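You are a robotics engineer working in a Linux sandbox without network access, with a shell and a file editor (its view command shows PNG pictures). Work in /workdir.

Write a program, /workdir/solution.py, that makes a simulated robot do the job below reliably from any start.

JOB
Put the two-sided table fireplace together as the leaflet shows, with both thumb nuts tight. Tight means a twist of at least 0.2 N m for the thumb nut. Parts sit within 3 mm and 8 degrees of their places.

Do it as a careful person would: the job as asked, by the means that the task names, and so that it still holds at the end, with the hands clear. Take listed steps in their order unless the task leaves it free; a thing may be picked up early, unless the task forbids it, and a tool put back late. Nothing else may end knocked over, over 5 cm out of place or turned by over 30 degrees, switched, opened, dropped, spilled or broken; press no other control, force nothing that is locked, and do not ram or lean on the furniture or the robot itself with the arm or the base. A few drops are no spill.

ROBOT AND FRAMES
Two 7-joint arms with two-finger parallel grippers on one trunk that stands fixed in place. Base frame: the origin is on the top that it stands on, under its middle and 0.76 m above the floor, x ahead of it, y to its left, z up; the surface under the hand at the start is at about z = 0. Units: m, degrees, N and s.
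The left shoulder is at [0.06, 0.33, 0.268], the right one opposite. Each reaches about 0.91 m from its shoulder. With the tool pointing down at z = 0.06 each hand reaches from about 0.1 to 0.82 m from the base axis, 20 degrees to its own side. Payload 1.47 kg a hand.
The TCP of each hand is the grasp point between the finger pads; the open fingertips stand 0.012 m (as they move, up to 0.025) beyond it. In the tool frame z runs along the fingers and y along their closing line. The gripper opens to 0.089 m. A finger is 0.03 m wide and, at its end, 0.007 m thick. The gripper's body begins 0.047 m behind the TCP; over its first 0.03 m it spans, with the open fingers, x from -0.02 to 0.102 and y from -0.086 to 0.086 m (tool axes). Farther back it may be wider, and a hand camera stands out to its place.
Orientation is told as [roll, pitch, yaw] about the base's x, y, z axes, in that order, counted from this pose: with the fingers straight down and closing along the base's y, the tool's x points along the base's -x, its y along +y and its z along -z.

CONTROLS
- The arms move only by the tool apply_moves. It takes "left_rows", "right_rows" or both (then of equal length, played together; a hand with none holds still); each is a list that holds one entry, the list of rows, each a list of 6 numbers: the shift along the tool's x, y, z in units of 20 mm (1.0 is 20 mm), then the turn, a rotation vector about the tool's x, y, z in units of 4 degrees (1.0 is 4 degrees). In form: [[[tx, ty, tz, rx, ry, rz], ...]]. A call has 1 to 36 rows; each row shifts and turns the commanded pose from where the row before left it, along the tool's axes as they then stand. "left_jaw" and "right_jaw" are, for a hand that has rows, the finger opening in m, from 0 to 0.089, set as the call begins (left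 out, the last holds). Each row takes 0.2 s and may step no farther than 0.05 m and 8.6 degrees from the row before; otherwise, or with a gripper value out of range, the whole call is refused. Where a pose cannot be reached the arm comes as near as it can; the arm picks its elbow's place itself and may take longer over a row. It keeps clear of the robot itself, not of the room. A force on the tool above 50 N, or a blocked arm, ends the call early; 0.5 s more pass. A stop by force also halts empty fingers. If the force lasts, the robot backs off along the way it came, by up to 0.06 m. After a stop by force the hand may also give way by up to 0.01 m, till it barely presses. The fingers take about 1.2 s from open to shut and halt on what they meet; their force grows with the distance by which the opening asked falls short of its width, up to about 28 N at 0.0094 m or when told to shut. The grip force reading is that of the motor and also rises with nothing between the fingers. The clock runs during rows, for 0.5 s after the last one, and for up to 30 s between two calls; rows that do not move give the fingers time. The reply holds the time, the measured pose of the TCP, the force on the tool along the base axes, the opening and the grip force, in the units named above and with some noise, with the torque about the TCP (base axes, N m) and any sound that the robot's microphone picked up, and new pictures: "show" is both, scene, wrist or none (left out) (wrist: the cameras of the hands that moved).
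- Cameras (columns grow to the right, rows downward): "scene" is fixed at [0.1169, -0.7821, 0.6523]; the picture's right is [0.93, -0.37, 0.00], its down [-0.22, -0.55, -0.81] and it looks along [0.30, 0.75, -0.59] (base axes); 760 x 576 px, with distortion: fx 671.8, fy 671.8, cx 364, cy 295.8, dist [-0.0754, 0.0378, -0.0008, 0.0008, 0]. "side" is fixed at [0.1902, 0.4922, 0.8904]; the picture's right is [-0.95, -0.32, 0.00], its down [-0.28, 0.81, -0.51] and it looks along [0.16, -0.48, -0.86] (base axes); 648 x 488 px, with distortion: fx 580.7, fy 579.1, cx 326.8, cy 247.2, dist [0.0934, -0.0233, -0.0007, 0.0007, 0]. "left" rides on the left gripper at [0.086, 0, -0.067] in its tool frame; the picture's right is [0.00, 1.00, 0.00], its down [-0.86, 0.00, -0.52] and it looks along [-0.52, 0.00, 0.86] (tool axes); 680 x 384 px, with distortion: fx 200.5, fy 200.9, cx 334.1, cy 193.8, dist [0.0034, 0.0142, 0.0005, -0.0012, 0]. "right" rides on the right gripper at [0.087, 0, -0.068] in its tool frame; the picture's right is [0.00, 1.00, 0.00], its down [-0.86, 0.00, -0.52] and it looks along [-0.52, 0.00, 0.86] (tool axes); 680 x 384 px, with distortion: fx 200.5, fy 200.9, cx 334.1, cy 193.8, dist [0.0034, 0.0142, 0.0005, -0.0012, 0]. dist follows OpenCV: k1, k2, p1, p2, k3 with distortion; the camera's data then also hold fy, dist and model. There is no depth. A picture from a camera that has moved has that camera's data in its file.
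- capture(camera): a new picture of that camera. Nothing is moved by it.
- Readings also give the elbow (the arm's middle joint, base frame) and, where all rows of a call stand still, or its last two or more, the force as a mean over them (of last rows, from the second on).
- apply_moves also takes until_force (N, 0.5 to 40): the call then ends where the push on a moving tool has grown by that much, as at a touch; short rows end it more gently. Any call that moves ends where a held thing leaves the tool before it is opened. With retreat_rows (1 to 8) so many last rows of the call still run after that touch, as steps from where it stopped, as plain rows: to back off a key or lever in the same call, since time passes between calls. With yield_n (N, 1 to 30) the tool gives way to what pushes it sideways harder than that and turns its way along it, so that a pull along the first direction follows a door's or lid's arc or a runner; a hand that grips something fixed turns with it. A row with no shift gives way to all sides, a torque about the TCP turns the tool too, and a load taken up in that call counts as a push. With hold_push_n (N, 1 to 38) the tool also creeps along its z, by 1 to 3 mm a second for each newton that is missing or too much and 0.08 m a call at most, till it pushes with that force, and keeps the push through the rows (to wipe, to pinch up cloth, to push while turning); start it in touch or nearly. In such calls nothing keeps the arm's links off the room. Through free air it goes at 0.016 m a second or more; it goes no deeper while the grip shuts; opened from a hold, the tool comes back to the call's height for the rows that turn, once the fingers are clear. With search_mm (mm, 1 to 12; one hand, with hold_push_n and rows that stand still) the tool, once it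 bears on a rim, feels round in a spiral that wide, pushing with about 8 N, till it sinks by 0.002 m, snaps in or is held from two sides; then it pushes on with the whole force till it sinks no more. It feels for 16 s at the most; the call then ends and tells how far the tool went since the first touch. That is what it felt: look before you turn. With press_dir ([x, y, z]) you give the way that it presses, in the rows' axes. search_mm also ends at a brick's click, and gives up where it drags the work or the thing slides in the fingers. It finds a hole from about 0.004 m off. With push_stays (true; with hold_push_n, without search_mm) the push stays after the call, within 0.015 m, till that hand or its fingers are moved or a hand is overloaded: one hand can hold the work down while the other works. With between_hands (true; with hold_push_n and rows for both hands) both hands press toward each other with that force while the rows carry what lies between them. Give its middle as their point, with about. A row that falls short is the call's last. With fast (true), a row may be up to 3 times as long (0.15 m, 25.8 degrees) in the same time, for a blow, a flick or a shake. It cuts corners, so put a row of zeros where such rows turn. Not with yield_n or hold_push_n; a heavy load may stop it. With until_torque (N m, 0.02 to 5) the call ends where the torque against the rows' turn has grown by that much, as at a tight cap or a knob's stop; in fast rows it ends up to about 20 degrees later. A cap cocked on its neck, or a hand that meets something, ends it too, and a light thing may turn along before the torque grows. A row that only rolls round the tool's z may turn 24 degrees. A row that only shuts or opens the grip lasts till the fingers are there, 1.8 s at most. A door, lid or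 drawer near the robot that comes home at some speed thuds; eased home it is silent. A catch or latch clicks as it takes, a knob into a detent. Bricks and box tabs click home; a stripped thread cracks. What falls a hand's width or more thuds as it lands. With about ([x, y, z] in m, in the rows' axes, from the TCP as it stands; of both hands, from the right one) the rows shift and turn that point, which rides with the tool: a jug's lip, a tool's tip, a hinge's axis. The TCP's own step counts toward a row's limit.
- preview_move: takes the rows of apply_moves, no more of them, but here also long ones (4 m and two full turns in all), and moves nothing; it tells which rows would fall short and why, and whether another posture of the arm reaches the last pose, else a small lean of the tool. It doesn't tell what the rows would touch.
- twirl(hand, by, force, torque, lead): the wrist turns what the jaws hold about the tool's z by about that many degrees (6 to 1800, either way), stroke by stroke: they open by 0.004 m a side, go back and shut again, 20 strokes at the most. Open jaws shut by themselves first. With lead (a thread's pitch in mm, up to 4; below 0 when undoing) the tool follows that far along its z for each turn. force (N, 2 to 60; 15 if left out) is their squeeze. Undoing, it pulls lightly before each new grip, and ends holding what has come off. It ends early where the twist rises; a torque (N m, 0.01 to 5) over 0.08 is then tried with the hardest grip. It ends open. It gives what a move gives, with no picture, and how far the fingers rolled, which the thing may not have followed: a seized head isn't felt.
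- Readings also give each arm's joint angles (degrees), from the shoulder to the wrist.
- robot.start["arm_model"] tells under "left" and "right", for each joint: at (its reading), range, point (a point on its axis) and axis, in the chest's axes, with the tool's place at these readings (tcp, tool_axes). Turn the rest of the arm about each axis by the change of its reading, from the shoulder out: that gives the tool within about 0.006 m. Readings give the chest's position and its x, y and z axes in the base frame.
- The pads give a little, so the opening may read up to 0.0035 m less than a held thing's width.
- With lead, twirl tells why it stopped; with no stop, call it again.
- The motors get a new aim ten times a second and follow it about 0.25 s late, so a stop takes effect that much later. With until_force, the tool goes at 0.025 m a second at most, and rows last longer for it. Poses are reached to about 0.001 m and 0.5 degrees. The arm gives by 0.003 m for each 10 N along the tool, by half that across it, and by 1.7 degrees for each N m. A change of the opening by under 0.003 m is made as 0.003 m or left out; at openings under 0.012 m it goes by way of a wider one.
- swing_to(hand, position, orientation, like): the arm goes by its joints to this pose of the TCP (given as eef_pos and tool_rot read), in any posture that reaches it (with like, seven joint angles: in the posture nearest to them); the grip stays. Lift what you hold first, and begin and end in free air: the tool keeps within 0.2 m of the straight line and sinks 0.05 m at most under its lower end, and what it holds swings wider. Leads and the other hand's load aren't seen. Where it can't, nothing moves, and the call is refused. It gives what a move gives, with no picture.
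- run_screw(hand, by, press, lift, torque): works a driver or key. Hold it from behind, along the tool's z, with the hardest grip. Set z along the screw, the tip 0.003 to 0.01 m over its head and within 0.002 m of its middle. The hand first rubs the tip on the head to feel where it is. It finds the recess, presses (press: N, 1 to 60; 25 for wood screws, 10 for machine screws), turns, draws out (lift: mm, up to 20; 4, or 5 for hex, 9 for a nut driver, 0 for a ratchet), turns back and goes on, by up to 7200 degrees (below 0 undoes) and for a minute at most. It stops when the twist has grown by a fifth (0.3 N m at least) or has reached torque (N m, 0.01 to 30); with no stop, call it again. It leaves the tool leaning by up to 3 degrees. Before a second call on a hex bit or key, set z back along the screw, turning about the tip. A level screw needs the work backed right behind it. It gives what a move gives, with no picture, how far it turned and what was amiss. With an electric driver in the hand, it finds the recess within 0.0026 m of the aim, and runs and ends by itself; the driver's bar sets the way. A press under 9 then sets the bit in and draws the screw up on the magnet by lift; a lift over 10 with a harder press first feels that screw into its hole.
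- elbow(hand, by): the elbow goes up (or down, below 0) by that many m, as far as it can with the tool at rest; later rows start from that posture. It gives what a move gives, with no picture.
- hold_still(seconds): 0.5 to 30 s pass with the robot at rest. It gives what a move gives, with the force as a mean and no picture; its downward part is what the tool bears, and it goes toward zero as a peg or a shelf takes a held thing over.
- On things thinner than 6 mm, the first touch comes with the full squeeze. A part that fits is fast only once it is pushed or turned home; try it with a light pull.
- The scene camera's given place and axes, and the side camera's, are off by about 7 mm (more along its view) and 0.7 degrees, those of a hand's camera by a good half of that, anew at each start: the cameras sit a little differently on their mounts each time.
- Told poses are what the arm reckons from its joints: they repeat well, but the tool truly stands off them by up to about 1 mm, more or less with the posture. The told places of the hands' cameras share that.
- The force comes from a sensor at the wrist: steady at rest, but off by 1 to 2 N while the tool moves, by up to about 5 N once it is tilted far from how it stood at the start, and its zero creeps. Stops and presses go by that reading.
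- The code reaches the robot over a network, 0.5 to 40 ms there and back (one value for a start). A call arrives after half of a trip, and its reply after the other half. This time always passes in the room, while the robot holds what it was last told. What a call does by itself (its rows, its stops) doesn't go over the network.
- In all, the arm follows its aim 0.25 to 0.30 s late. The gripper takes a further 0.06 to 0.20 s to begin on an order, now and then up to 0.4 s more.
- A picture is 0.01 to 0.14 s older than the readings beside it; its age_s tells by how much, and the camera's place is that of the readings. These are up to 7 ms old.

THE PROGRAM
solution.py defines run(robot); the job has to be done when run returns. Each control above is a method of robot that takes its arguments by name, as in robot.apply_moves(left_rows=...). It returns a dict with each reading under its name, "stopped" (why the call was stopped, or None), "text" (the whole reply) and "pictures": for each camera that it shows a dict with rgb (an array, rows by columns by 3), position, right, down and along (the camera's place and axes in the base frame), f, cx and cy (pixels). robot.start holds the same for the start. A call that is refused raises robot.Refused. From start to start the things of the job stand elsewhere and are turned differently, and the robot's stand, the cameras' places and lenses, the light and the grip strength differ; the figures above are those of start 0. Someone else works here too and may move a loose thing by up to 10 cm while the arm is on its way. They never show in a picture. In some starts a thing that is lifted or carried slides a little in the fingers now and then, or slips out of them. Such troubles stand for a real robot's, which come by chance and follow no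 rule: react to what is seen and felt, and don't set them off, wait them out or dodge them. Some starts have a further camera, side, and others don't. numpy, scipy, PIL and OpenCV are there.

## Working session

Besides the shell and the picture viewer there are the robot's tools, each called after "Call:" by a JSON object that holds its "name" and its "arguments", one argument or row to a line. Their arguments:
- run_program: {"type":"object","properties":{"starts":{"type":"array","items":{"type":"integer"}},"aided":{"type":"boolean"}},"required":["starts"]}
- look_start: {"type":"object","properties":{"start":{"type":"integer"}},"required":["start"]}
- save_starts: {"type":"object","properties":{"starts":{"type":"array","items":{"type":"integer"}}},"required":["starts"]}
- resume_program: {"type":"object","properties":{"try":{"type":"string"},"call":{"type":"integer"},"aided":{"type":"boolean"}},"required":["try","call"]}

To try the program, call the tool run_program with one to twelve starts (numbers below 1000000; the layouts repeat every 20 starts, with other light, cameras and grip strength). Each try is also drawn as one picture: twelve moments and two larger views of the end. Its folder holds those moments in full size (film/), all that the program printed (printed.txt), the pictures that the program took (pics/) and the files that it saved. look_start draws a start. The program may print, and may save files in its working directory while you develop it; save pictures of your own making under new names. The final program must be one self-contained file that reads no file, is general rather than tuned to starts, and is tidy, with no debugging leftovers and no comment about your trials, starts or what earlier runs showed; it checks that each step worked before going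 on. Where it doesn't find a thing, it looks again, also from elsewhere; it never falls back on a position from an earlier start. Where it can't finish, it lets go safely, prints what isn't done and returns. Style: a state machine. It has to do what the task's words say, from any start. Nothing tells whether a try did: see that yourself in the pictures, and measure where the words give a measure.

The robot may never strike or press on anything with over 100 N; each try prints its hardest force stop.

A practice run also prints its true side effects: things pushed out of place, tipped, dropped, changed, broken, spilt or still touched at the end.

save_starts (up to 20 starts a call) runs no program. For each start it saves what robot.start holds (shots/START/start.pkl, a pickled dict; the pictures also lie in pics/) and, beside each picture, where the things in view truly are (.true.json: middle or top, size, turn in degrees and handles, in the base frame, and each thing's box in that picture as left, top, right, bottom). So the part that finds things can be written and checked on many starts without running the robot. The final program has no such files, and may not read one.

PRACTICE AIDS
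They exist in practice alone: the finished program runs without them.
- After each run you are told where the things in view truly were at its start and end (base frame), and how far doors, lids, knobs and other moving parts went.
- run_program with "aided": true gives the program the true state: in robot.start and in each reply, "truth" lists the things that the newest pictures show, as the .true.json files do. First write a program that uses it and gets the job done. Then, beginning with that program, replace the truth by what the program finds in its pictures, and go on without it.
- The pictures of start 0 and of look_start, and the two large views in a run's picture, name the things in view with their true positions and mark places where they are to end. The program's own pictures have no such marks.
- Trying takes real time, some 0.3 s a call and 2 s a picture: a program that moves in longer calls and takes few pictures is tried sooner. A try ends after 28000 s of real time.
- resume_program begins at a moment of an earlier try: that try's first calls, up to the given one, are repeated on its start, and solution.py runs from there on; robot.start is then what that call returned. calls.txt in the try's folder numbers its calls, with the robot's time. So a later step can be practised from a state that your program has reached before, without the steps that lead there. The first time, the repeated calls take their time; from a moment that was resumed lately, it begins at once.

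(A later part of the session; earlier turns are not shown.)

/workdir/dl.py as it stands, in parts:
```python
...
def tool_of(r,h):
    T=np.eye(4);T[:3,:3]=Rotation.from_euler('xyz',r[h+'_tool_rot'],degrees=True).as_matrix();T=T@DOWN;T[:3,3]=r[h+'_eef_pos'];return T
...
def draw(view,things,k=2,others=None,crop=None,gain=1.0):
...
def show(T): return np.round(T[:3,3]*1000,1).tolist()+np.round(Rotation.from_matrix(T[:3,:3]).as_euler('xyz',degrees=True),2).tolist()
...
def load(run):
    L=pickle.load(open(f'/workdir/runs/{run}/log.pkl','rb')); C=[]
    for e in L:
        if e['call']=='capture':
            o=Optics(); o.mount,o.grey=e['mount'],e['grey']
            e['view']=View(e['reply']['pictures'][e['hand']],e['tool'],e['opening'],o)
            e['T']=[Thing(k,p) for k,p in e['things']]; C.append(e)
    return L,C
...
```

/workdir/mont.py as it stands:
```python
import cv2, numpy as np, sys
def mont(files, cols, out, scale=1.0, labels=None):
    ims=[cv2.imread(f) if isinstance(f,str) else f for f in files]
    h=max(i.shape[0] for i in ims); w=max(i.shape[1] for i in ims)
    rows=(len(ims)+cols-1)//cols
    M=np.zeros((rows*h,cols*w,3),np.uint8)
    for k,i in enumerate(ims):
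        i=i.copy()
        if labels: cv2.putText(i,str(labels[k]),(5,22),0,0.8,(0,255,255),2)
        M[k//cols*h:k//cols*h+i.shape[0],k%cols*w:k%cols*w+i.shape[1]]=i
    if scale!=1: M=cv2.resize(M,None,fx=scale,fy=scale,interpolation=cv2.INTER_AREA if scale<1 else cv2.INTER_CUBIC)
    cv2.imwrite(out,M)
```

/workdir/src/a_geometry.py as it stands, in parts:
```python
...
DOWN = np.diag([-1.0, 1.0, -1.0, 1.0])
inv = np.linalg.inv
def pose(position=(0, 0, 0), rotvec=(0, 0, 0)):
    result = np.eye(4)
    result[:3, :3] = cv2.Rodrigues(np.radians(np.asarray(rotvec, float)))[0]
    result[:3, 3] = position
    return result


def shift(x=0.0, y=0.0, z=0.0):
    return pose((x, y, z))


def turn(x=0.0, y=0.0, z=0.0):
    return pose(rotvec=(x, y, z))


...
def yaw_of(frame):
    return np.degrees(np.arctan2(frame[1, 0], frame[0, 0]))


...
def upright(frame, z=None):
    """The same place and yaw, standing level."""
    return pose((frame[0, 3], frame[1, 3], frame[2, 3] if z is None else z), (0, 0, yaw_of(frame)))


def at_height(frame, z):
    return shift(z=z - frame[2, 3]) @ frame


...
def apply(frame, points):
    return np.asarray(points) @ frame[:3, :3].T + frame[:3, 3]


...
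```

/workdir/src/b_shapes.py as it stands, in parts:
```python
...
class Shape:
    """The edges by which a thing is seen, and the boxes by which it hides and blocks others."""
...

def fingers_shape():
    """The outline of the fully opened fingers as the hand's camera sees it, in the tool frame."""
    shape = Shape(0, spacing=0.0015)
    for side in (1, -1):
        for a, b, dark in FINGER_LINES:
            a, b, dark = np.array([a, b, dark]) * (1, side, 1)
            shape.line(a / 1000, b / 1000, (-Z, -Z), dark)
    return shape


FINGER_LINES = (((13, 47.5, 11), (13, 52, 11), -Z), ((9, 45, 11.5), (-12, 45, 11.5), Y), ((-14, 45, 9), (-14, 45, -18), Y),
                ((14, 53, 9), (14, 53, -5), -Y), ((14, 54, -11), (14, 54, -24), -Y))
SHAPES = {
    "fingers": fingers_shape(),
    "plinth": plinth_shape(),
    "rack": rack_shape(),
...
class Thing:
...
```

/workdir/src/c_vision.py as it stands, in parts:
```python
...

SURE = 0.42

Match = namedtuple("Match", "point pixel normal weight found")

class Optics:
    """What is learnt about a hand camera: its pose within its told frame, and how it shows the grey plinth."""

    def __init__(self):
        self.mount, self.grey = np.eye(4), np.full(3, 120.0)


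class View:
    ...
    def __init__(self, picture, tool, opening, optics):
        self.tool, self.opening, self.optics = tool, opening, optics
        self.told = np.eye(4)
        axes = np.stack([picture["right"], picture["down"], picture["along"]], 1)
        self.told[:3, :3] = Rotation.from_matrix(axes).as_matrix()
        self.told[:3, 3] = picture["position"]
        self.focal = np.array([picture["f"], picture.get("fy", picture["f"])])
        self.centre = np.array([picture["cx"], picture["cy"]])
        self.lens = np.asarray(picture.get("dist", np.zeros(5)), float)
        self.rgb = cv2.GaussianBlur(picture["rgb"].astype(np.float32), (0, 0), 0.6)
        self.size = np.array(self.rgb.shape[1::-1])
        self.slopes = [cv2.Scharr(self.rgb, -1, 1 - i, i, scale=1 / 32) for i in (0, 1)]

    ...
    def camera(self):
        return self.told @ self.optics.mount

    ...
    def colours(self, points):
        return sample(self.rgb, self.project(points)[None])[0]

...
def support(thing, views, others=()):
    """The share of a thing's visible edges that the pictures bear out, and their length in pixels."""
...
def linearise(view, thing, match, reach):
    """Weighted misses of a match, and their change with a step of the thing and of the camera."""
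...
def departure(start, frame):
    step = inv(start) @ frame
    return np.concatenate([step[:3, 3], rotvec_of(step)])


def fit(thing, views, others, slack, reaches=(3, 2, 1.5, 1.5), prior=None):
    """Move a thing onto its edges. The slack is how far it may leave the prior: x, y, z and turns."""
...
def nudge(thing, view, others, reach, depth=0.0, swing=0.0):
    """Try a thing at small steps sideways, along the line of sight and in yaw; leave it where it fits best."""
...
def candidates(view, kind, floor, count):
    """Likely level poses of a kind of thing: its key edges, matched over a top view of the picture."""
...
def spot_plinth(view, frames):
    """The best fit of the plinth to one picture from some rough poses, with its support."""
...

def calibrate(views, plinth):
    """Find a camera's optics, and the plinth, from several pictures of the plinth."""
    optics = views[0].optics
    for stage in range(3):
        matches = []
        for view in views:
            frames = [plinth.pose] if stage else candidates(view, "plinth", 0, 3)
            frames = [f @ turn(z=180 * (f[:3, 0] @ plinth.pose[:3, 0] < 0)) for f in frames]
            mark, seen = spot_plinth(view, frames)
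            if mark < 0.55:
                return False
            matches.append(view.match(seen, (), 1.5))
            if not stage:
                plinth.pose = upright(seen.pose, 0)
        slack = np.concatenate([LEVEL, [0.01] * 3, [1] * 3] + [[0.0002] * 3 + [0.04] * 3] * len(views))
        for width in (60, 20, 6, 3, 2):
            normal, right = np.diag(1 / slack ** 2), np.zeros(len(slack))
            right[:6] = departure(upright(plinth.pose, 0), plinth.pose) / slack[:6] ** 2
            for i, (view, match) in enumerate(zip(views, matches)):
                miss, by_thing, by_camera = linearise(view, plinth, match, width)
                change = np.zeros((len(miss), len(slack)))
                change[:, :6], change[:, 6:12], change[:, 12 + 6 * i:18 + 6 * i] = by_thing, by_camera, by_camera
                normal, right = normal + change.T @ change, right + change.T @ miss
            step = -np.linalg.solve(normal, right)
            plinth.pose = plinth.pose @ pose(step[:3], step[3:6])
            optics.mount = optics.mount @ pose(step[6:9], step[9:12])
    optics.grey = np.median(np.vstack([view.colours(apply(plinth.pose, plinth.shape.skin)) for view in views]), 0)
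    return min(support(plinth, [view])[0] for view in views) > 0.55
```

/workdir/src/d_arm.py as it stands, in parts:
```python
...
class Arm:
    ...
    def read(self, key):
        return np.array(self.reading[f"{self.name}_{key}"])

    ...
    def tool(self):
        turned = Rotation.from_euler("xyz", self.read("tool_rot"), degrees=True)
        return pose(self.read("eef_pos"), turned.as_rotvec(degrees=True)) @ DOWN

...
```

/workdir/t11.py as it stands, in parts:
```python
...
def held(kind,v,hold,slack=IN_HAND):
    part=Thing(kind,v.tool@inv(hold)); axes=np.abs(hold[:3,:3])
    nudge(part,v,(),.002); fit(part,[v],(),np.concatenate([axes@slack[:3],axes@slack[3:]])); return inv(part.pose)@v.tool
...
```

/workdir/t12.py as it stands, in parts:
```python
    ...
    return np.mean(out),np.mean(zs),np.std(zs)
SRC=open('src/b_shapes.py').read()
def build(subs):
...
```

```bash
cd /workdir && cat x_rec.py x_run.py x_nut.py lg.py dl.py t15.py t11.py; ls runs
```

```text
# ---- dev recorder
import pickle, time, traceback
class Rec:
    def __init__(s,robot): s.r=robot; s.start=robot.start; s.Refused=robot.Refused; s.log=[]; s.job=None; s.state=''; s.n=0
    def note(s,*a): s.log.append(dict(n=s.n,call='note',state=s.state,step=len(s.job.placed),note=a))
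    def __getattr__(s,name):
        def call(**a):
            r=getattr(s.r,name)(**a); s.n+=1; j=s.job
            e=dict(n=s.n,call=name,args=a,state=s.state,step=len(j.placed),reply={k:v for k,v in r.items() if k not in('arm_model','text')})
            if j.hold is not None and j.step:
                try: e['off']=j.offset(tool_now(r,j.plan.arm.name))
                except Exception: pass
            if name=='capture':
                arm=[x for x in j.arms if x.name==a['camera']][0]
                e.update(hand=arm.name,tool=arm.tool,opening=arm.opening,mount=arm.optics.mount,grey=arm.optics.grey,hold=j.hold,part=j.plan and j.plan.part.kind,things=[(t.kind,t.pose) for t in j.scenery if t],grasp=j.plan and j.plan.grasp.hold)
            s.log.append(e); return r
        return call
def tool_now(r,h): return pose(r[h+'_eef_pos'],Rotation.from_euler('xyz',r[h+'_tool_rot'],degrees=True).as_rotvec(degrees=True))@DOWN
def mm(T): return np.round(T[:3,3]*1000,1).tolist()+np.round(rotvec_of(T),1).tolist()
def snapshot(j):
    d={k:v for k,v in j.__dict__.items() if k not in('robot','arms','steps','plan','step','setbacks')}
    def enc(v):
        if isinstance(v,Thing): return ('T',v.kind,v.pose)
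        if isinstance(v,list): return [enc(x) for x in v]
        if isinstance(v,set): return set(v)
        return v
    return dict(d={k:enc(v) for k,v in d.items()},arms=[(a.optics.mount,a.optics.grey,a.aim) for a in j.arms])
def restore(j,path,n):
    S=pickle.load(open(path,'rb'))[n]
    def dec(v):
        if isinstance(v,tuple) and len(v)==3 and isinstance(v[0],str) and v[0]=='T': return Thing(v[1],v[2])
        if isinstance(v,list): return [dec(x) for x in v]
        return v
    for k,v in S['d'].items(): setattr(j,k,dec(v))
    j.calibrated={'left','right'}
    for a,(m,g,aim) in zip(j.arms,S['arms']): a.optics.mount,a.optics.grey,a.aim=m,g,aim
def drive(robot,cls,resume=None):
    rec=Rec(robot); snaps={}
    if resume:
        rec.start=dict(pickle.load(open('/workdir/shots/0/start.pkl','rb')),**robot.start) if 'arm_model' not in robot.start else robot.start
    j=cls(rec); rec.job=j; state=j.find_plinth
    if resume: restore(j,f'/workdir/runs/{resume[0]}/snaps.pkl',resume[1]); state=j.choose; rec.n=resume[1]
    try:
        while state:
            rec.state=state.__name__
            if rec.state=='choose': snaps[rec.n]=snapshot(j)
            if rec.state=='recover': print(f'  [{rec.n}] step {len(j.placed)}')
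            rec.note('state',rec.state,j.plan and (j.plan.arm.name,j.plan.part.kind,j.plan.grasp.hold),j.hold,time.process_time())
            state=j.attempt(state)
    except Exception: print(traceback.format_exc()[-700:])
    pickle.dump(rec.log,open('log.pkl','wb')); pickle.dump(snaps,open('snaps.pkl','wb'))
def run(robot): drive(robot,Job)
class Nut(Job):
    def start_thread(s):
        a,level=s.plan.arm,s.step.gate; rel=lambda: np.round(s.offset(a.tool)*1e3,1).tolist()
        print('j7',a.read('joint angles')[6],'hold',mm(s.hold))
        for ax in (X,Y):
            out=[]
            for d in (-4,-3,-2,-1,0,1,2,3,4):
                spot=ax*d/1e3; up=s.poised(spot+(level+.003)*Z); a.move(at_height(a.aim,up[2,3]),up)
                a.feel(s.poised(spot+(level-.005)*Z),2,.0006); out.append(rel())
            print(out)
        for d in (3,2.2,1.5,.8,0):
            spot=X*d/1e3; up=s.poised(spot+(level+.003)*Z); a.move(at_height(a.aim,up[2,3]),up)
            a.feel(s.poised(spot+(level-.005)*Z),2,.0006); touch=s.offset(a.aim); r0=rel()
            helix=[s.poised(touch-(.0007+.001*an/360)*Z,yaw=-an) for an in np.arange(0,200,7.5)]
            st=a.send(helix,until_torque=.15); r1=rel(); l1=np.round(a.load-s.tare,2).tolist()
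            held=a.feel(shift(z=.004)@a.aim,4,.0003); print(d,r0,r1,l1,st,held,rel(),np.round(a.load-s.tare,2).tolist())
            if held: return s.release
            a.move(s.poised(spot+(level+.004)*Z,yaw=-100)); a.move(s.poised(spot+(level+.004)*Z))
        return s.report
    def verify(s):
        a=s.plan.arm
        print([(e['reply']['fingers rolled'],e['reply']['strokes'],e['reply']['stopped'],e['reply'][a.name+'_eef_pos']) for e in s.robot.log if e['call']=='twirl'])
        a.grip(0); t0=a.tool; m0=a.load[1]
        for k in range(6):
            a.send([a.aim@turn(z=.6)],still=2); print(round(rotvec_of(inv(t0)@a.tool)[2],1),round((a.load[1]-m0)[2],2),end='; ')
            if abs((a.load[1]-m0)[2])>.28: break
        a.grip(.036); Job.verify(s); print(s.robot.log[-1]['note']); return s.report
def run(robot): drive(robot,Nut,('007_start0',417))
# compact log listing: lg.py run from to
import pickle,sys,numpy as np
np.set_printoptions(precision=1,suppress=True,linewidth=200)
L=pickle.load(open(f'runs/{sys.argv[1]}/log.pkl','rb')); a,b=int(sys.argv[2]),int(sys.argv[3])
for e in L:
    if not a<=e['n']<=b: continue
    if e['call']=='note':
        if e['note'][0]!='state': print('   note',e['note'])
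        continue
    A,r=e['args'],e['reply']; h=A.get('hand') or A.get('camera') or ('left' if 'left_rows' in A else 'right')
    if e['call']=='capture': print(e['n'],e['state'][:7],'capture',h[0]); continue
    rows=np.array(A[h+'_rows'][0]) if h+'_rows' in A else None
    print(e['n'],e['state'][:7],e['call'][:5],h[0],'' if rows is None else f'{len(rows)}r {rows[:,:3].sum(0)*20}',f"uf{A['until_force']}" if 'until_force' in A else '',np.array(r[h+'_eef_pos'])*1e3,np.array(r[h+'_tool_rot']),'F',np.array(r[h+'_ft_force']),'w',round(r[h+'_grip_width']*1e3,1),e['off']*1e3 if 'off' in e else '',(r['stopped'] or '').split(': ')[-1][:30])
"""dev: load src + overlay helpers"""
import glob,pickle,time,json,sys
for _f in sorted(glob.glob('/workdir/src/[a-w]_*.py')): exec(compile(open(_f).read(),_f,'exec'))
from mont import mont
np.set_printoptions(precision=2,suppress=True,linewidth=200)
def tool_of(r,h):
    T=np.eye(4);T[:3,:3]=Rotation.from_euler('xyz',r[h+'_tool_rot'],degrees=True).as_matrix();T=T@DOWN;T[:3,3]=r[h+'_eef_pos'];return T
def view_of(r,h,mount): return View(r['pictures'][h],tool_of(r,h),r[h+'_grip_width'],mount)
def draw(view,things,k=2,others=None,crop=None,gain=1.0):
    im=cv2.resize(np.clip(view.rgb[:,:,::-1]*gain,0,255).astype('u1'),None,fx=k,fy=k,interpolation=cv2.INTER_CUBIC);px=[]
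    for t in things:
        m=view.match(t,things if others is None else others,1.5);ok=m.found*np.exp(-(view.misses(t,m)/1.2)**2)
        for u,o in zip(view.project(apply(t.pose,m.point)),ok):
            px.append(u);cv2.circle(im,tuple(int(x) for x in np.round(((u+.5)*k-.5)*8)),8,(0,255,0) if o>.4 else (0,0,255),-1,cv2.LINE_AA,3)
    if crop and px:
        c=np.clip(((np.min(px,0)+np.max(px,0))/2*k).astype(int),crop//2,np.array(im.shape[1::-1])-crop//2);im=im[c[1]-crop//2:c[1]+crop//2,c[0]-crop//2:c[0]+crop//2]
    return im
def show(T): return np.round(T[:3,3]*1000,1).tolist()+np.round(Rotation.from_matrix(T[:3,:3]).as_euler('xyz',degrees=True),2).tolist()
NAMES={'fireplace plinth':'plinth','fireplace hood':'hood'}
def true_things(T):
    out=[]
    for t in T:
        k=NAMES.get(t['name'],t['name'])
        if k in SHAPES: out.append(Thing(k,pose((*t['centre'][:2],t['foot_top_z'][0]),(0,0,t['yaw']+90*('block' in k)))))
    return out
def load(run):
    L=pickle.load(open(f'/workdir/runs/{run}/log.pkl','rb')); C=[]
    for e in L:
        if e['call']=='capture':
            o=Optics(); o.mount,o.grey=e['mount'],e['grey']
            e['view']=View(e['reply']['pictures'][e['hand']],e['tool'],e['opening'],o)
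            e['T']=[Thing(k,p) for k,p in e['things']]; C.append(e)
    return L,C
def zoom(view,things,others,box,k=4,gain=1.3):
    im=draw(view,things,k,others,None,gain); return im[box[1]*k:box[3]*k,box[0]*k:box[2]*k]
# plinth-only calibrations of all logged cameras -> v/cams.pkl
exec(open('dl.py').read())
PL={1:(.37,-.085),5:(.42,-.085),10:(.42,.065),12:(.42,-.135),17:(.37,-.035),11:(.42,-.085),0:(.42,-.035),3:(.42,-.085)}
def cams():
    for s in (1,5,10,12,17,11):
        L=pickle.load(open(f'runs/004_start{s}/log.pkl','rb'))
        for k,h in enumerate(('left','right')):
            m=Optics(); V=[view_of(r,h,m) for hh,r in L[5*k:5*k+5]]; yield s,h,[V[0],V[1],V[4]]
    for run,s in(('007_start0',0),('008_start3',3)):
        L,C=load(run)
        for h in('left','right'):
            m=Optics(); V=[c['view'] for c in C if c['hand']==h][:3]
            for v in V: v.optics=m
            yield s,h,V
if __name__=='__main__':
    out={}
    for s,h,V in cams():
        P=pose((*PL[s],0),(0,0,-90)); pl=Thing('plinth',P); ok=calibrate(V,pl); out[s,h]=V[0].optics.mount
        print(s,h[0],ok,show(V[0].optics.mount),show(inv(P)@pl.pose),V[0].opening)
    pickle.dump(out,open(sys.argv[1],'wb'))
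# offline estimator harness
exec(open('dl.py').read())
RUNS=['008_start3','008_start10']
def cases(run,recal=True):
    L,C=load(run); out=[]; opt={}; P={}
    for h in('left','right'):
        E=[c for c in C if c['hand']==h][:3]; o=Optics()
        last=[c for c in C if c['hand']==h][-1]
        for c in C:
            if c['hand']==h: c['view'].optics=o
        if recal:
            pl=Thing('plinth',E[0]['T'][0].pose); calibrate([c['view'] for c in E],pl); P[h]=pl.pose
        else: o.mount,o.grey=last['mount'],last['grey']
        print(run,h,show(o.mount),show(P[h]) if recal else '')
    for e in L:
        if e['call']=='truth':
            ap=[c for c in C if c['step']==e['step'] and c['state']=='approach']; ca=[c for c in C if c['step']==e['step'] and c['state']=='carry']
            g=[x for x in L if x['step']==e['step'] and x['state']=='grasp'][-1]
            out.append((run,e,ap,ca,tool_of(g['reply'],ap[0]['hand'])))
    return out
STEPS=leaflet()
def base_of(c,e):
    T=[Thing(t.kind,t.pose) for t in c['T']]; st=STEPS[e['step']]
    return T,next(t for t in T if t.kind==st.base),st
def held(kind,v,hold,slack=IN_HAND):
    part=Thing(kind,v.tool@inv(hold)); axes=np.abs(hold[:3,:3])
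    nudge(part,v,(),.002); fit(part,[v],(),np.concatenate([axes@slack[:3],axes@slack[3:]])); return inv(part.pose)@v.tool
def err(e,goal):
    d=e['true']-goal[:3,3]; x=unit(goal[:3,0]*(1,1,0)); return np.array([d@x,d@np.cross(x,Z),d[2]])*1e3
def run_case(cs):
    run,e,ap,ca,gt=cs; kind=ca[0]['part']; res=[]
    T,base,st=base_of(ca[0],e); me=min([t for t in T if t.kind==kind],key=lambda t:np.linalg.norm((t.pose-gt)[:2,3]))
    me.pose=ca[0]['view'].tool@inv(ca[0]['hold'])
    V=[c['view'] for c in ca]
    nudge(base,V[0],T,.004,swing=1); fit(base,V[:1],T,NEAR); b1=base.pose
    me.pose=V[1].tool@inv(ca[1]['hold']); fit(base,V,T,NEAR); b2=base.pose
    h=held(kind,V[1],held(kind,V[0],ca[0]['hold']))
    TA=ap[1]['T']; pa=min([t for t in TA if t.kind==kind],key=lambda t:np.linalg.norm((t.pose-gt)[:2,3])); pa=Thing(kind,pa.pose); O=[t for t in TA if distance(t.pose,pa.pose)>1e-6]
    fit(pa,[ap[0]['view']],O,NEAR[:2]+(.0002,)+NEAR[3:],prior=at_height(pa.pose,.005)); hk=inv(pa.pose)@gt
    hk2=h.copy(); d=hk[:3,3]-h[:3,3]; y=h[:3,1]; hk2[:3,3]+=d-y*(d@y)
    hf=held(kind,V[1],h,(.004,.001,.004,.05,5,.5))
    G=lambda b,h:b@st.place@turn(z=e['spin'])@h
    return kind,ca[0]['hand'],[err(e,g) for g in(e['goal'],G(b2,h),G(b1,h),G(b1,hk2),G(b1,hf))],rotvec_of(inv(h)@hf)[1]
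if __name__=='__main__':
    for r in RUNS:
        for cs in cases(r):
            k,h,R,p=run_case(cs); print(k[:9].ljust(9),h[0],*[np.round(x,1) for x in R],round(p,1))
002_start0
003_start0
004_start1
004_start10
004_start11
004_start12
004_start17
004_start5
005_start0
006_start0
007_start0
008_start10
008_start3
009_start0
```

```bash
cd /workdir && cat > t17.py <<'EOF'
exec(open('dl.py').read())
for run in ('007_start0','008_start3','008_start10'):
    L,C=load(run)
    print(run, list(C[0]['reply'].keys()), [k for k in C[0]['reply']['pictures'][C[0]['hand']].keys()])
    for h in ('left','right'):
        A=np.array([show(inv(c['tool'])@c['view'].told) for c in C if c['hand']==h])
        print(h,len(A),A.mean(0),A.std(0))
L,C=load('007_start0')
for c in C:
    if c['hand']=='right': print(c['n'],c['state'],show(inv(c['tool'])@c['view'].told), (c['view'].told[:3,3]-apply(c['tool'],(.086,0,-.068)))*1e3, np.array(c['tool'][:3,3])*1e3, round(yaw_of(c['tool']@DOWN)))
EOF
python3 t17.py
```

```text
007_start0 ['stopped', 'text', 'taken', 'pictures'] ['position', 'right', 'down', 'along', 'f', 'cx', 'cy', 'fy', 'dist', 'model', 'age_s', 'rgb']
left 33 [ 86.33  -0.22 -68.01 -31.16   0.01  90.03] [0.29 0.21 0.18 0.03 0.04 0.03]
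right 30 [ 86.21   0.34 -67.52 -31.14  -0.03  90.03] [0.61 0.77 0.19 0.04 0.04 0.03]
008_start3 ['stopped', 'text', 'taken', 'pictures'] ['position', 'right', 'down', 'along', 'f', 'cx', 'cy', 'fy', 'dist', 'model', 'age_s', 'rgb']
left 35 [ 86.86  -0.03 -68.72 -31.18   0.08  89.98] [0.23 0.29 0.2  0.07 0.07 0.03]
right 9 [ 86.51  -0.58 -67.5  -31.13  -0.04  89.99] [0.76 0.55 0.11 0.09 0.07 0.02]
008_start10 ['stopped', 'text', 'taken', 'pictures'] ['position', 'right', 'down', 'along', 'f', 'cx', 'cy', 'fy', 'dist', 'model', 'age_s', 'rgb']
left 37 [ 86.79   0.16 -68.6  -31.09  -0.    90.03] [0.26 0.17 0.18 0.03 0.08 0.03]
right 17 [ 86.85  -0.37 -67.61 -31.16   0.01  90.03] [0.65 0.56 0.15 0.05 0.06 0.02]
15 survey [86.2, -1.0, -67.3, -31.13, -0.0, 90.0] [-0.37 -0.98 -0.65] [445.2  -0.7 210.1] -10
17 survey [85.9, 0.2, -67.3, -31.16, -0.05, 90.02] [ 0.22 -0.14 -0.7 ] [420.3 -21.3 300.3] -90
19 survey [86.7, 1.0, -67.7, -31.12, -0.05, 89.98] [ 0.68 -1.01 -0.35] [ 404.4 -104.5  209.9] -180
21 survey [85.5, -0.0, -67.6, -31.13, -0.07, 90.01] [-0.03 -0.48 -0.45] [ 380.  -273.1  259.4] -90
23 survey [86.4, 1.0, -67.6, -31.19, -0.04, 90.04] [ 0.4  -1.03 -0.4 ] [ 414.8 -297.1  259.7] -180
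87 approach [86.6, 1.1, -67.7, -31.16, -0.01, 90.04] [ 0.63 -1.15 -0.25] [ 270.  -213.2  205.3] 179
89 approach [86.5, 1.0, -67.4, -31.13, -0.01, 89.98] [ 0.46 -1.01 -0.65] [ 270.5 -213.9   59. ] 179
96 carry [85.5, 0.4, -67.7, -31.07, -0.06, 90.02] [ 0.42 -0.48 -0.35] [ 420.6 -118.7  210.1] -90
98 carry [85.3, 0.1, -67.5, -31.07, -0.02, 90.05] [ 0.1 -0.7 -0.5] [420.6 -60.3 115.1] -90
277 approach [87.6, -0.1, -67.6, -31.16, 0.08, 90.06] [ 0.02 -1.65 -0.4 ] [260.5 282.  205.2] 88
279 approach [87.5, -0.1, -67.3, -31.19, 0.0, 90.04] [ 0.05 -1.49 -0.65] [260.7 279.1  75. ] 88
286 carry [86.7, 0.9, -67.6, -31.12, -0.01, 90.0] [ 0.68 -0.92 -0.35] [361.   64.9 221.7] 180
288 carry [86.6, 0.7, -67.8, -31.19, -0.05, 90.02] [ 0.6  -0.72 -0.2 ] [423.3  64.1 205.1] 180
314 approach [86.6, -0.8, -67.4, -31.09, 0.01, 90.07] [-0.61 -0.81 -0.6 ] [ 464.5 -211.4  205.7] -1
316 approach [86.2, -1.1, -67.5, -31.14, -0.02, 90.0] [-0.28 -1.06 -0.55] [ 465.  -208.7  162.8] -2
323 carry [85.2, 0.3, -67.2, -31.16, -0.03, 90.03] [ 0.25 -0.78 -0.85] [460.2 -96.4 312.2] -90
325 carry [85.5, 0.3, -67.3, -31.13, -0.08, 90.05] [ 0.27 -0.48 -0.75] [460.1 -34.6 175.2] -90
345 approach [86.2, -1.0, -67.7, -31.1, 0.06, 90.02] [-0.18 -1.02 -0.3 ] [ 464.2 -252.4  205.4] -1
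347 approach [86.5, -1.3, -67.2, -31.14, -0.0, 89.97] [-0.56 -1.32 -0.75] [ 464.9 -250.9  162.9] -2
354 carry [85.5, -0.1, -67.7, -31.15, -0.04, 90.01] [-0.05 -0.5  -0.3 ] [380.1 -96.2 311.1] -90
356 carry [85.4, 0.1, -67.6, -31.06, -0.04, 89.99] [ 0.1  -0.62 -0.35] [380.4 -34.  176.1] -90
391 approach [85.6, 0.3, -67.6, -31.1, -0.05, 90.07] [ 0.25 -0.41 -0.35] [ 387.2 -351.6  206.8] -91
393 approach [85.5, 0.2, -67.6, -31.08, -0.09, 90.04] [ 0.18 -0.47 -0.4 ] [ 387.1 -349.2   88.7] -91
400 carry [86.6, 1.0, -67.6, -31.15, -0.03, 90.03] [ 0.56 -0.97 -0.4 ] [360.  -35.4 237.1] 180
402 carry [86.6, 1.2, -67.4, -31.2, -0.04, 90.02] [ 0.58 -1.17 -0.55] [420.9 -35.7 219.6] 180
419 approach [86.6, 1.3, -67.6, -31.16, -0.06, 90.06] [ 0.64 -1.25 -0.4 ] [ 288.9 -260.7  242.7] -179
421 approach [86.8, 1.0, -67.8, -31.17, 0.01, 90.03] [ 0.82 -1.   -0.2 ] [ 288.8 -258.7   55.4] -179
428 carry [86.0, 1.1, -67.1, -31.13, -0.07, 90.05] [ 0.53 -1.   -0.95] [ 367.6 -166.1  248.9] -150
430 carry [86.0, 1.3, -67.5, -31.19, -0.05, 90.05] [ 0.66 -1.07 -0.55] [ 419.5 -135.2  193.7] -151
440 approach [86.5, 1.3, -67.7, -31.19, -0.02, 90.03] [ 0.42 -1.31 -0.25] [ 364.6 -214.1  242.7] 175
```

```bash
cd /workdir && python3 - <<'EOF'
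import re
p='src/b_shapes.py'; s=open(p).read()
a=s.index('def fingers_shape():'); b=s.index('SHAPES = {')
s=s[:a]+'''def fingers_shape():
    """The outline of the fully opened fingers as the hand's camera sees it, in the tool frame."""
    shape = Shape(0, spacing=0.0015)
    outline = (((0.0129, 0.0475, 0.01215), (0.0129, 0.052, 0.01215), -Z),
               ((0.0089, 0.04535, 0.01135), (-0.0121, 0.04535, 0.01135), Y),
               ((-0.0141, 0.0445, 0.0088), (-0.0141, 0.0445, -0.0182), Y),
               ((0.0139, 0.053, 0.0088), (0.0139, 0.053, -0.0052), -Y),
               ((0.0139, 0.0542, -0.0112), (0.0139, 0.0542, -0.0242), -Y))
    for side, line in itertools.product((1, -1), outline):
        a, b, dark = np.array(line) * (1, side, 1)
        shape.line(a, b, (-Z, -Z), dark)
    return shape


'''+s[b:]
open(p,'w').write(s)

p='src/c_vision.py'; s=open(p).read()
s=s.replace('''    """What is learnt about a hand camera: its pose within its told frame, and how it shows the grey plinth."""

    def __init__(self):
        self.mount, self.grey = np.eye(4), np.full(3, 120.0)
''','''    """What is learnt about a hand camera: its pose on the tool, and how it shows the grey plinth."""

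    def __init__(self):
        self.mount, self.grey = CAMERA_MOUNT, np.full(3, 120.0)
''')
s=s.replace('''SURE = 0.42
''','''SURE = 0.42
CAMERA_MOUNT = shift(0.0865, 0, -0.068) @ turn(z=90) @ turn(x=-31.16)
''')
s=s.replace('''        self.told = np.eye(4)
        axes = np.stack([picture["right"], picture["down"], picture["along"]], 1)
        self.told[:3, :3] = Rotation.from_matrix(axes).as_matrix()
        self.told[:3, 3] = picture["position"]
''','')
s=s.replace("return self.told @ self.optics.mount","return self.tool @ self.optics.mount")
open(p,'w').write(s)
EOF
python3 - <<'EOF'
import os; os.chdir('/workdir')
exec(open('dl.py').read())
print(CAMERA_MOUNT, show(CAMERA_MOUNT))
r=pickle.load(open('shots/0/start.pkl','rb')); p=r['pictures']['left']; T=np.eye(4); T[:3,:3]=np.stack([p['right'],p['down'],p['along']],1); T[:3,3]=p['position']; print(inv(tool_of(r,'left'))@T)
for s in range(0,20,2):
    r=pickle.load(open(f'shots/{s}/start.pkl','rb'))
    o=[]
    for h in('left','right'):
        p=r['pictures'][h]; T=np.eye(4); T[:3,:3]=np.stack([p['right'],p['down'],p['along']],1); T[:3,3]=p['position']; o.append(show(inv(tool_of(r,h))@T))
    print(s,o)
EOF
```

```text
[[ 0.   -0.86 -0.52  0.09]
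 [ 1.    0.    0.    0.  ]
 [ 0.   -0.52  0.86 -0.07]
 [ 0.    0.    0.    1.  ]] [86.5, 0.0, -68.0, -31.16, 0.0, 90.0]
[[-0.   -0.86 -0.52  0.09]
 [ 1.   -0.    0.    0.  ]
 [-0.   -0.52  0.86 -0.07]
 [ 0.    0.    0.    1.  ]]
0 [[85.8, 0.2, -68.2, -31.13, 0.06, 90.07], [86.7, -1.1, -67.5, -31.09, 0.03, 89.98]]
2 [[86.3, -0.4, -69.1, -31.05, 0.03, 90.08], [87.5, -0.5, -67.8, -31.07, 0.01, 90.06]]
4 [[86.1, 0.1, -68.7, -31.12, 0.11, 90.1], [86.5, -1.3, -67.5, -31.13, 0.12, 90.11]]
6 [[86.3, -0.1, -69.0, -31.12, -0.02, 90.01], [87.4, -0.8, -67.6, -31.12, -0.04, 90.04]]
8 [[86.8, 0.3, -68.4, -31.15, 0.01, 90.05], [86.0, 0.4, -67.9, -31.22, 0.02, 89.98]]
10 [[86.7, -0.3, -68.4, -31.24, -0.09, 90.05], [87.3, 0.3, -67.9, -31.19, -0.07, 90.03]]
12 [[86.7, -0.3, -68.6, -31.13, 0.01, 90.01], [86.3, 0.6, -66.3, -31.1, 0.02, 90.09]]
14 [[87.0, -0.3, -68.5, -31.13, 0.02, 89.99], [86.8, 0.7, -67.4, -31.18, -0.04, 90.02]]
16 [[86.9, -0.3, -69.1, -31.19, -0.03, 89.99], [87.6, 0.9, -67.7, -31.17, -0.02, 90.02]]
18 [[86.4, -0.1, -68.4, -31.23, 0.05, 89.93], [85.9, -0.7, -68.0, -31.2, 0.04, 90.03]]
```

```bash
cd /workdir && python3 - <<'EOF'
p='src/c_vision.py'; s=open(p).read()
a=s.index('def calibrate(views, plinth):')
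s=s[:a]+'''def calibrate(views, plinth):
    """Find a camera's optics, and the plinth, from several pictures of the plinth and the open fingers."""
    optics = views[0].optics
    slack = np.concatenate([(0.02, 0.02, 0.001, 0.1, 0.1, 20), [0.01] * 3, [1] * 3] + [[0.0002] * 3 + [0.04] * 3] * len(views))
    for stage in range(4):
        matches = []
        for view in views:
            frames = [plinth.pose] if stage else candidates(view, "plinth", 0, 3)
            frames = [f @ turn(z=180 * (f[:3, 0] @ plinth.pose[:3, 0] < 0)) for f in frames]
            mark, seen = spot_plinth(view, frames)
            if mark < 0.55:
                return False
            fingers = Thing("fingers", view.tool)
            matches.append((view.match(seen, (), 1.5), fingers, view.match(fingers, (), 5 - stage)))
            if not stage:
                plinth.pose = upright(seen.pose, 0)
        for width in (60, 20, 6, 3, 2):
            normal, right = np.diag(1 / slack ** 2), np.zeros(len(slack))
            right[:6] = departure(upright(plinth.pose, 0), plinth.pose) / slack[:6] ** 2
            for i, (view, (match, fingers, outline)) in enumerate(zip(views, matches)):
                miss, by_thing, by_camera = linearise(view, plinth, match, width)
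                change = np.zeros((len(miss), len(slack)))
                change[:, :6], change[:, 6:12], change[:, 12 + 6 * i:18 + 6 * i] = by_thing, by_camera, by_camera
                normal, right = normal + change.T @ change, right + change.T @ miss
                if stage:
                    miss, _, by_camera = linearise(view, fingers, outline, width)
                    normal[6:12, 6:12] += by_camera.T @ by_camera
                    right[6:12] += by_camera.T @ miss
            step = -np.linalg.solve(normal, right)
            plinth.pose = plinth.pose @ pose(step[:3], step[3:6])
            optics.mount = optics.mount @ pose(step[6:9], step[9:12])
    optics.grey = np.median(np.vstack([view.colours(apply(plinth.pose, plinth.shape.skin)) for view in views]), 0)
    return min(support(plinth, [view])[0] for view in views) > 0.55


'''
open(p,'w').write(s)
p='t15.py'; s=open(p).read()
s=s.replace("show(V[0].optics.mount),show(inv(P)@pl.pose),V[0].opening)","show(inv(CAMERA_MOUNT)@V[0].optics.mount),show(inv(P)@pl.pose),[round(support(Thing('fingers',v.tool),[v])[0],2) for v in V],[round(support(pl,[v])[0],2) for v in V])")
open(p,'w').write(s)
EOF
time python3 t15.py v/cams2.pkl; cat t16.py
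```

```text
1 l True [-0.3, 4.7, -0.2, -0.21, 0.18, -0.32] [-0.0, -0.5, -0.2, -0.01, -0.05, -0.05] [np.float64(0.77), np.float64(0.83), np.float64(0.78)] [np.float64(0.73), np.float64(0.78), np.float64(0.78)]
1 r True [-3.8, 2.8, -4.0, 0.02, -0.28, 0.23] [0.2, -0.3, 0.5, 0.01, -0.07, 0.22] [np.float64(0.85), np.float64(0.88), np.float64(0.82)] [np.float64(0.8), np.float64(0.83), np.float64(0.81)]
5 l True [4.7, 0.7, -9.1, 0.22, 0.26, -0.03] [0.3, -0.8, 0.3, -0.09, 0.05, -0.33] [np.float64(0.86), np.float64(0.82), np.float64(0.84)] [np.float64(0.78), np.float64(0.84), np.float64(0.82)]
5 r True [4.5, -2.0, -3.2, 0.11, 0.45, 0.2] [-0.8, -0.4, -0.3, 0.02, 0.08, 0.12] [np.float64(0.73), np.float64(0.89), np.float64(0.91)] [np.float64(0.73), np.float64(0.72), np.float64(0.78)]
10 l True [-3.2, -3.7, -4.2, 0.33, 0.01, -0.43] [0.3, 0.2, 0.2, 0.1, -0.08, 0.08] [np.float64(0.88), np.float64(0.92), np.float64(0.92)] [np.float64(0.8), np.float64(0.83), np.float64(0.78)]
10 r True [-0.4, -0.9, -6.6, 0.15, 0.17, 0.08] [0.1, -0.4, -0.5, -0.04, -0.04, 0.15] [np.float64(0.86), np.float64(0.88), np.float64(0.95)] [np.float64(0.78), np.float64(0.81), np.float64(0.77)]
12 l True [-3.4, -6.5, 6.8, -0.15, -0.28, -0.27] [-0.1, -0.1, 0.2, -0.05, -0.03, 0.0] [np.float64(0.88), np.float64(0.91), np.float64(0.88)] [np.float64(0.77), np.float64(0.83), np.float64(0.82)]
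12 r True [3.0, 4.7, -10.7, -0.34, 0.16, -0.6] [-0.1, -0.2, 0.1, 0.05, -0.03, 0.02] [np.float64(0.82), np.float64(0.9), np.float64(0.91)] [np.float64(0.8), np.float64(0.83), np.float64(0.82)]
17 l True [1.0, -1.8, 3.3, 0.05, 0.11, 0.24] [0.1, -0.1, -0.1, 0.01, 0.03, -0.06] [np.float64(0.89), np.float64(0.93), np.float64(0.88)] [np.float64(0.77), np.float64(0.77), np.float64(0.77)]
17 r True [-3.1, -1.5, -4.6, 0.32, 0.4, -0.07] [0.8, -0.6, 0.0, 0.0, -0.08, 0.12] [np.float64(0.71), np.float64(0.92), np.float64(0.92)] [np.float64(0.8), np.float64(0.85), np.float64(0.81)]
11 l True [-1.2, -2.0, 1.6, 0.39, 0.19, -0.12] [-0.1, 0.1, 0.4, -0.03, 0.03, -0.19] [np.float64(0.89), np.float64(0.96), np.float64(0.95)] [np.float64(0.78), np.float64(0.82), np.float64(0.8)]
11 r True [-1.5, 2.3, -5.3, 0.0, -0.11, 0.01] [-0.3, -0.4, -0.1, 0.02, 0.02, 0.28] [np.float64(0.76), np.float64(0.89), np.float64(0.94)] [np.float64(0.78), np.float64(0.84), np.float64(0.78)]
0 l True [-1.3, 4.0, -10.5, 0.11, -0.3, 0.18] [-0.1, 0.1, 0.3, -0.06, 0.05, -0.02] [np.float64(0.84), np.float64(0.91), np.float64(0.86)] [np.float64(0.76), np.float64(0.79), np.float64(0.77)]
0 r True [-2.0, -4.7, -1.8, 0.22, 0.13, -0.11] [0.8, 0.2, -0.7, -0.02, -0.02, -0.07] [np.float64(0.77), np.float64(0.92), np.float64(0.9)] [np.float64(0.82), np.float64(0.84), np.float64(0.83)]
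3 l True [1.0, -2.5, -3.2, 0.07, 0.23, -0.29] [-0.2, -1.6, -0.4, -0.06, 0.04, -0.19] [np.float64(0.87), np.float64(0.95), np.float64(0.95)] [np.float64(0.75), np.float64(0.82), np.float64(0.79)]
3 r True [-0.7, 1.7, -2.1, 0.05, 0.29, 0.47] [0.3, -0.6, 0.3, 0.0, -0.12, 0.16] [np.float64(0.86), np.float64(0.92), np.float64(0.95)] [np.float64(0.83), np.float64(0.84), np.float64(0.82)]
exec(open('t15.py').read().split("if __name__")[0])
M=pickle.load(open(sys.argv[1],'rb')); D=[]
for s,h,V in cams(): V[0].optics.mount=M[s,h]; D.append((s,h,V))
LN=[[np.array(a,float),np.array(b,float),d] for a,b,d in FINGER_LINES]
def shape_of(lines):
    global FINGER_LINES
    FINGER_LINES=lines; return fingers_shape()
corr={(s,h):np.eye(4) for s,h,V in D}
for it,reach in enumerate((4,3,2,1.5,1.5)):
    for ln in LN:
        sh=shape_of([ln]); A=[];b=[]
        for s,h,V in D:
            for v in V:
                t=Thing('fingers',v.tool@corr[s,h]); t.shape=sh; m=v.match(t,(),reach); miss,J,_=linearise(v,t,m,reach*2)
                p=m.point*1e3*1.; sg=np.sign(p[:,1]); p[:,1]*=sg; u=(p-ln[0])@(ln[1]-ln[0])/((ln[1]-ln[0])**2).sum()
                d=J[:,2] if abs(ln[2][2]) else J[:,1]*sg
                A.append(np.c_[d*(1-u),d*u]); b.append(miss)
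        x=-np.linalg.lstsq(np.vstack(A),np.concatenate(b),rcond=None)[0]*1e3; ax=Z if abs(ln[2][2]) else Y
        if abs(ln[2][2]): x[:]=x.mean()
        ln[0]+=x[0]*ax; ln[1]+=x[1]*ax
    sh=shape_of(LN); sup={}
    for s,h,V in D:
        R=[]
        for v in V:
            t=Thing('fingers',v.tool@corr[s,h]); t.shape=sh; fit(t,[v],(),(.003,.003,.003,.001,.001,1),(reach,reach),prior=v.tool); R.append((*departure(v.tool,t.pose),support(t,[v])[0]))
        R=np.array(R); sup[s,h]=R; r=np.median(R,0); corr[s,h]=pose(r[:3],r[3:6])
    mean=np.mean([c[:3,3] for c in corr.values()],0)*(1,0,1)
    for ln in LN: ln[0]+=mean*1e3; ln[1]+=mean*1e3
    for k in corr: corr[k]=pose(-mean)@corr[k]
for k,R in sup.items(): print(k,np.median(R,0)[[0,1,2,5,6]]*(1e3,1e3,1e3,1,1),R.std(0)[[0,1,2,5]]*(1e3,1e3,1e3,1))
print([(np.round(a,2).tolist(),np.round(b,2).tolist()) for a,b,d in LN])
ims=[]
for s,h,V in D[::8]:
    t=Thing('fingers',V[1].tool@corr[s,h]); t.shape=sh; ims.append(zoom(V[1],[t],[],(200,175,470,295),5,1.6))
mont(ims,1,'v/m.png')
real	2m5.844s
user	2m11.114s
sys	0m3.344s
```

```bash
cd /workdir && time python3 t11.py
```

```text
008_start3 left [90.3, 1.0, -69.5, -31.09, 0.05, 89.63] [418.4, -84.8, -0.4, -0.06, 0.04, -90.19]
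008_start3 right [86.1, -0.7, -70.6, -31.11, 0.49, 90.26] [419.4, -85.3, 0.3, 0.0, -0.12, -89.84]
burner    l [ 0.7 -0.5  1. ] [ 1.  -0.1  1.5] [1.6 0.  1.7] [0.5 0.  2.4] [1.6 0.  1.7] 0.1
brown log l [-0.2  0.9  1.2] [-0.1  0.4  1.6] [-0.2  0.6  0.9] [-0.5  0.6  0.2] [-0.2  0.6  0.9] 0.0
white log r [1.1 0.1 4.7] [ 1.1 -1.   3.6] [ 0.6 -1.   2.9] [ 0.6 -1.   1.9] [ 0.6 -1.   2.9] -0.0
sandstone l [0.2 0.2 4. ] [ 0.2 -0.1  4. ] [ 0.1 -0.1  4. ] [-1.1 -0.1  4.7] [ 0.1 -0.1  4. ] 0.0
sandstone l [-0.7  0.8 -0.1] [-0.6  0.8  0.3] [-0.7  0.2  0.7] [-0.6  0.2  0.8] [-0.7  0.1  0.7] -0.0
slate blo l [-1.1  0.3 -0.6] [-0.7  0.2 -0.2] [-0.7  0.2 -0.2] [-0.2  0.2  0.4] [-0.7  0.2 -0.2] 0.0
slate blo l [-1.8  1.  -0.4] [-1.3  0.7  0. ] [-1.4  0.3  0.2] [-0.8  0.3  0.9] [-1.4  0.3  0.2] -0.0
sandstone l [-1.1  0.3 -0.6] [-0.5  0.5  0.8] [-0.4  0.   0.2] [0.  0.  0.4] [-0.4  0.   0.2] -0.0
008_start10 left [92.0, -2.9, -69.6, -30.9, -0.3, 89.74] [420.4, 64.5, 0.4, 0.12, -0.09, -90.02]
008_start10 right [90.7, -0.2, -73.2, -31.01, 0.14, 90.01] [419.6, 64.7, -0.2, -0.01, -0.09, -89.91]
burner    l [-0.7  0.3 -1.6] [-0.4  0.5 -0.9] [-0.2  0.7 -1. ] [-0.8  0.7 -1.8] [-0.2  0.7 -1. ] -0.0
brown log l [0.9 0.7 1.2] [1.2 1.  1.8] [1.1 0.8 2.6] [0.9 0.8 1.1] [1.1 0.9 2.6] 0.1
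white log r [ 1.2 -0.5  0.5] [ 1.5 -0.5  1.2] [ 1.5 -0.4  1.3] [ 1.4 -0.4 -0.3] [ 1.5 -0.4  1.4] 0.0
sandstone l [-0.4  0.1 -0.2] [ 0.1  0.5 -0.6] [ 0.1  0.8 -0.3] [-0.   0.8 -0.7] [ 0.1  0.8 -0.3] -0.0
sandstone l [-0.9 -0.4 -0.4] [-0.2  0.2  0.2] [-0.3  0.5  0.2] [-0.2  0.5 -0.1] [-0.3  0.5  0.2] -0.0
slate blo l [-1.3 -0.1  0.1] [0.1 0.5 0.6] [0.3 0.4 0.4] [ 0.   0.4 -0.7] [0.3 0.4 0.4] 0.0
slate blo l [-0.5  0.6  2.3] [-1.   0.2  0.6] [-0.7  0.7  0.1] [0.  0.7 0.2] [-0.8  0.7  0.1] 0.0
sandstone l [-0.9  0.  -0.1] [-0.   0.6  0.1] [0.1 0.6 0.3] [-0.1  0.6 -0.9] [0.1 0.6 0.3] 0.0
sandstone l [-0.8  0.8 -0.7] [-0.1  0.3  0.5] [ 0.1  0.4 -0.2] [ 0.4  0.4 -0.4] [ 0.1  0.4 -0.2] 0.0
glass pan r [-1.1  1.8 -1.5] [-0.7  1.9 -2.6] [-0.4  1.8 -2.6] [-0.4  1.8 -1.6] [-0.5  1.9 -3.1] 0.3
real	0m33.979s
user	0m34.627s
sys	0m1.630s
```

```bash
cd /workdir && cat > t18.py <<'EOF'
exec(open('t11.py').read().split("if __name__")[0])
L,C=load('007_start0'); opt={}
for h in('left','right'):
    E=[c for c in C if c['hand']==h][:3]; o=Optics(); opt[h]=o
    for c in C:
        if c['hand']==h: c['view'].optics=o
    pl=Thing('plinth',E[0]['T'][0].pose); calibrate([c['view'] for c in E],pl); print(h,show(pl.pose))
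pickle.dump({h:(o.mount,o.grey) for h,o in opt.items()},open('v/opt007.pkl','wb'))
L9,C9=load('009_start0')
for c in C9: c['view'].optics=opt[c['hand']]
ims=[]
for name,CC in(('007',C),('009',C9)):
  for c in CC:
    if c['part']=='thumb nut':
        v=c['view']
        if c['hold'] is not None:
            h=held('thumb nut',v,c['grasp']); t=Thing('thumb nut',v.tool@inv(h)); print(name,c['n'],c['state'],'in tool',show(inv(h))[:3],'nominal',show(inv(c['grasp']))[:3],support(t,[v])[0])
            ims.append(draw(v,[t],5,[],500,1.3))
        else:
            t=min([t for t in c['T'] if t.kind=='thumb nut'],key=lambda t:np.linalg.norm((t.pose-v.tool)[:2,3])); t=Thing(t.kind,t.pose); p0=t.pose
            t.pose=at_height(t.pose,.005); nudge(t,v,[],.004); fit(t,[v],[],(.003,.003,.0002,.05,.05,1)); a=show(t.pose)[:3]; s1=support(t,[v])[0]
            fit(t,[v],[],(.003,.003,.01,.05,.05,1)); print(name,c['n'],c['state'],show(p0)[:3],a,s1,show(t.pose)[:3],support(t,[v])[0])
mont(ims,3,'v/m.png')
EOF
python3 t18.py; python3 -c "
import json;[print(t['name'],t['centre']) for t in json.load(open('/workdir/shots/0/pics/000_scene.true.json')) if 'nut' in t['name']]" 2>&1 | tail -3
```

```text
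left [420.1, -34.9, 0.3, -0.06, 0.05, -90.02]
right [420.2, -35.8, -0.7, -0.02, -0.02, -90.07]
007 419 approach [289.0, -260.2, 3.8] [290.7, -257.6, 5.0] 0.7340714504421475 [289.1, -257.5, 0.3] 0.7648682026303458
007 421 approach [289.6, -258.7, 3.8] [289.6, -257.5, 5.1] 0.8221927311897416 [292.1, -257.4, 7.7] 0.8931544461221891
    import json;[print(t['name'],t['centre']) for t in json.load(open('/workdir/shots/0/pics/000_scene.true.json')) if 'nut' in t['name']]
                                                                                                                                ~^^^^^^^^
TypeError: string indices must be integers, not 'str'Traceback (most recent call last):
  File "/workdir/t18.py", line 17, in <module>
    h=held('thumb nut',v,c['grasp']); t=Thing('thumb nut',v.tool@inv(h)); print(name,c['n'],c['state'],'in tool',show(inv(h))[:3],'nominal',show(inv(c['grasp']))[:3],support(t,[v])[0])
                         ~^^^^^^^^^
KeyError: 'grasp'
```

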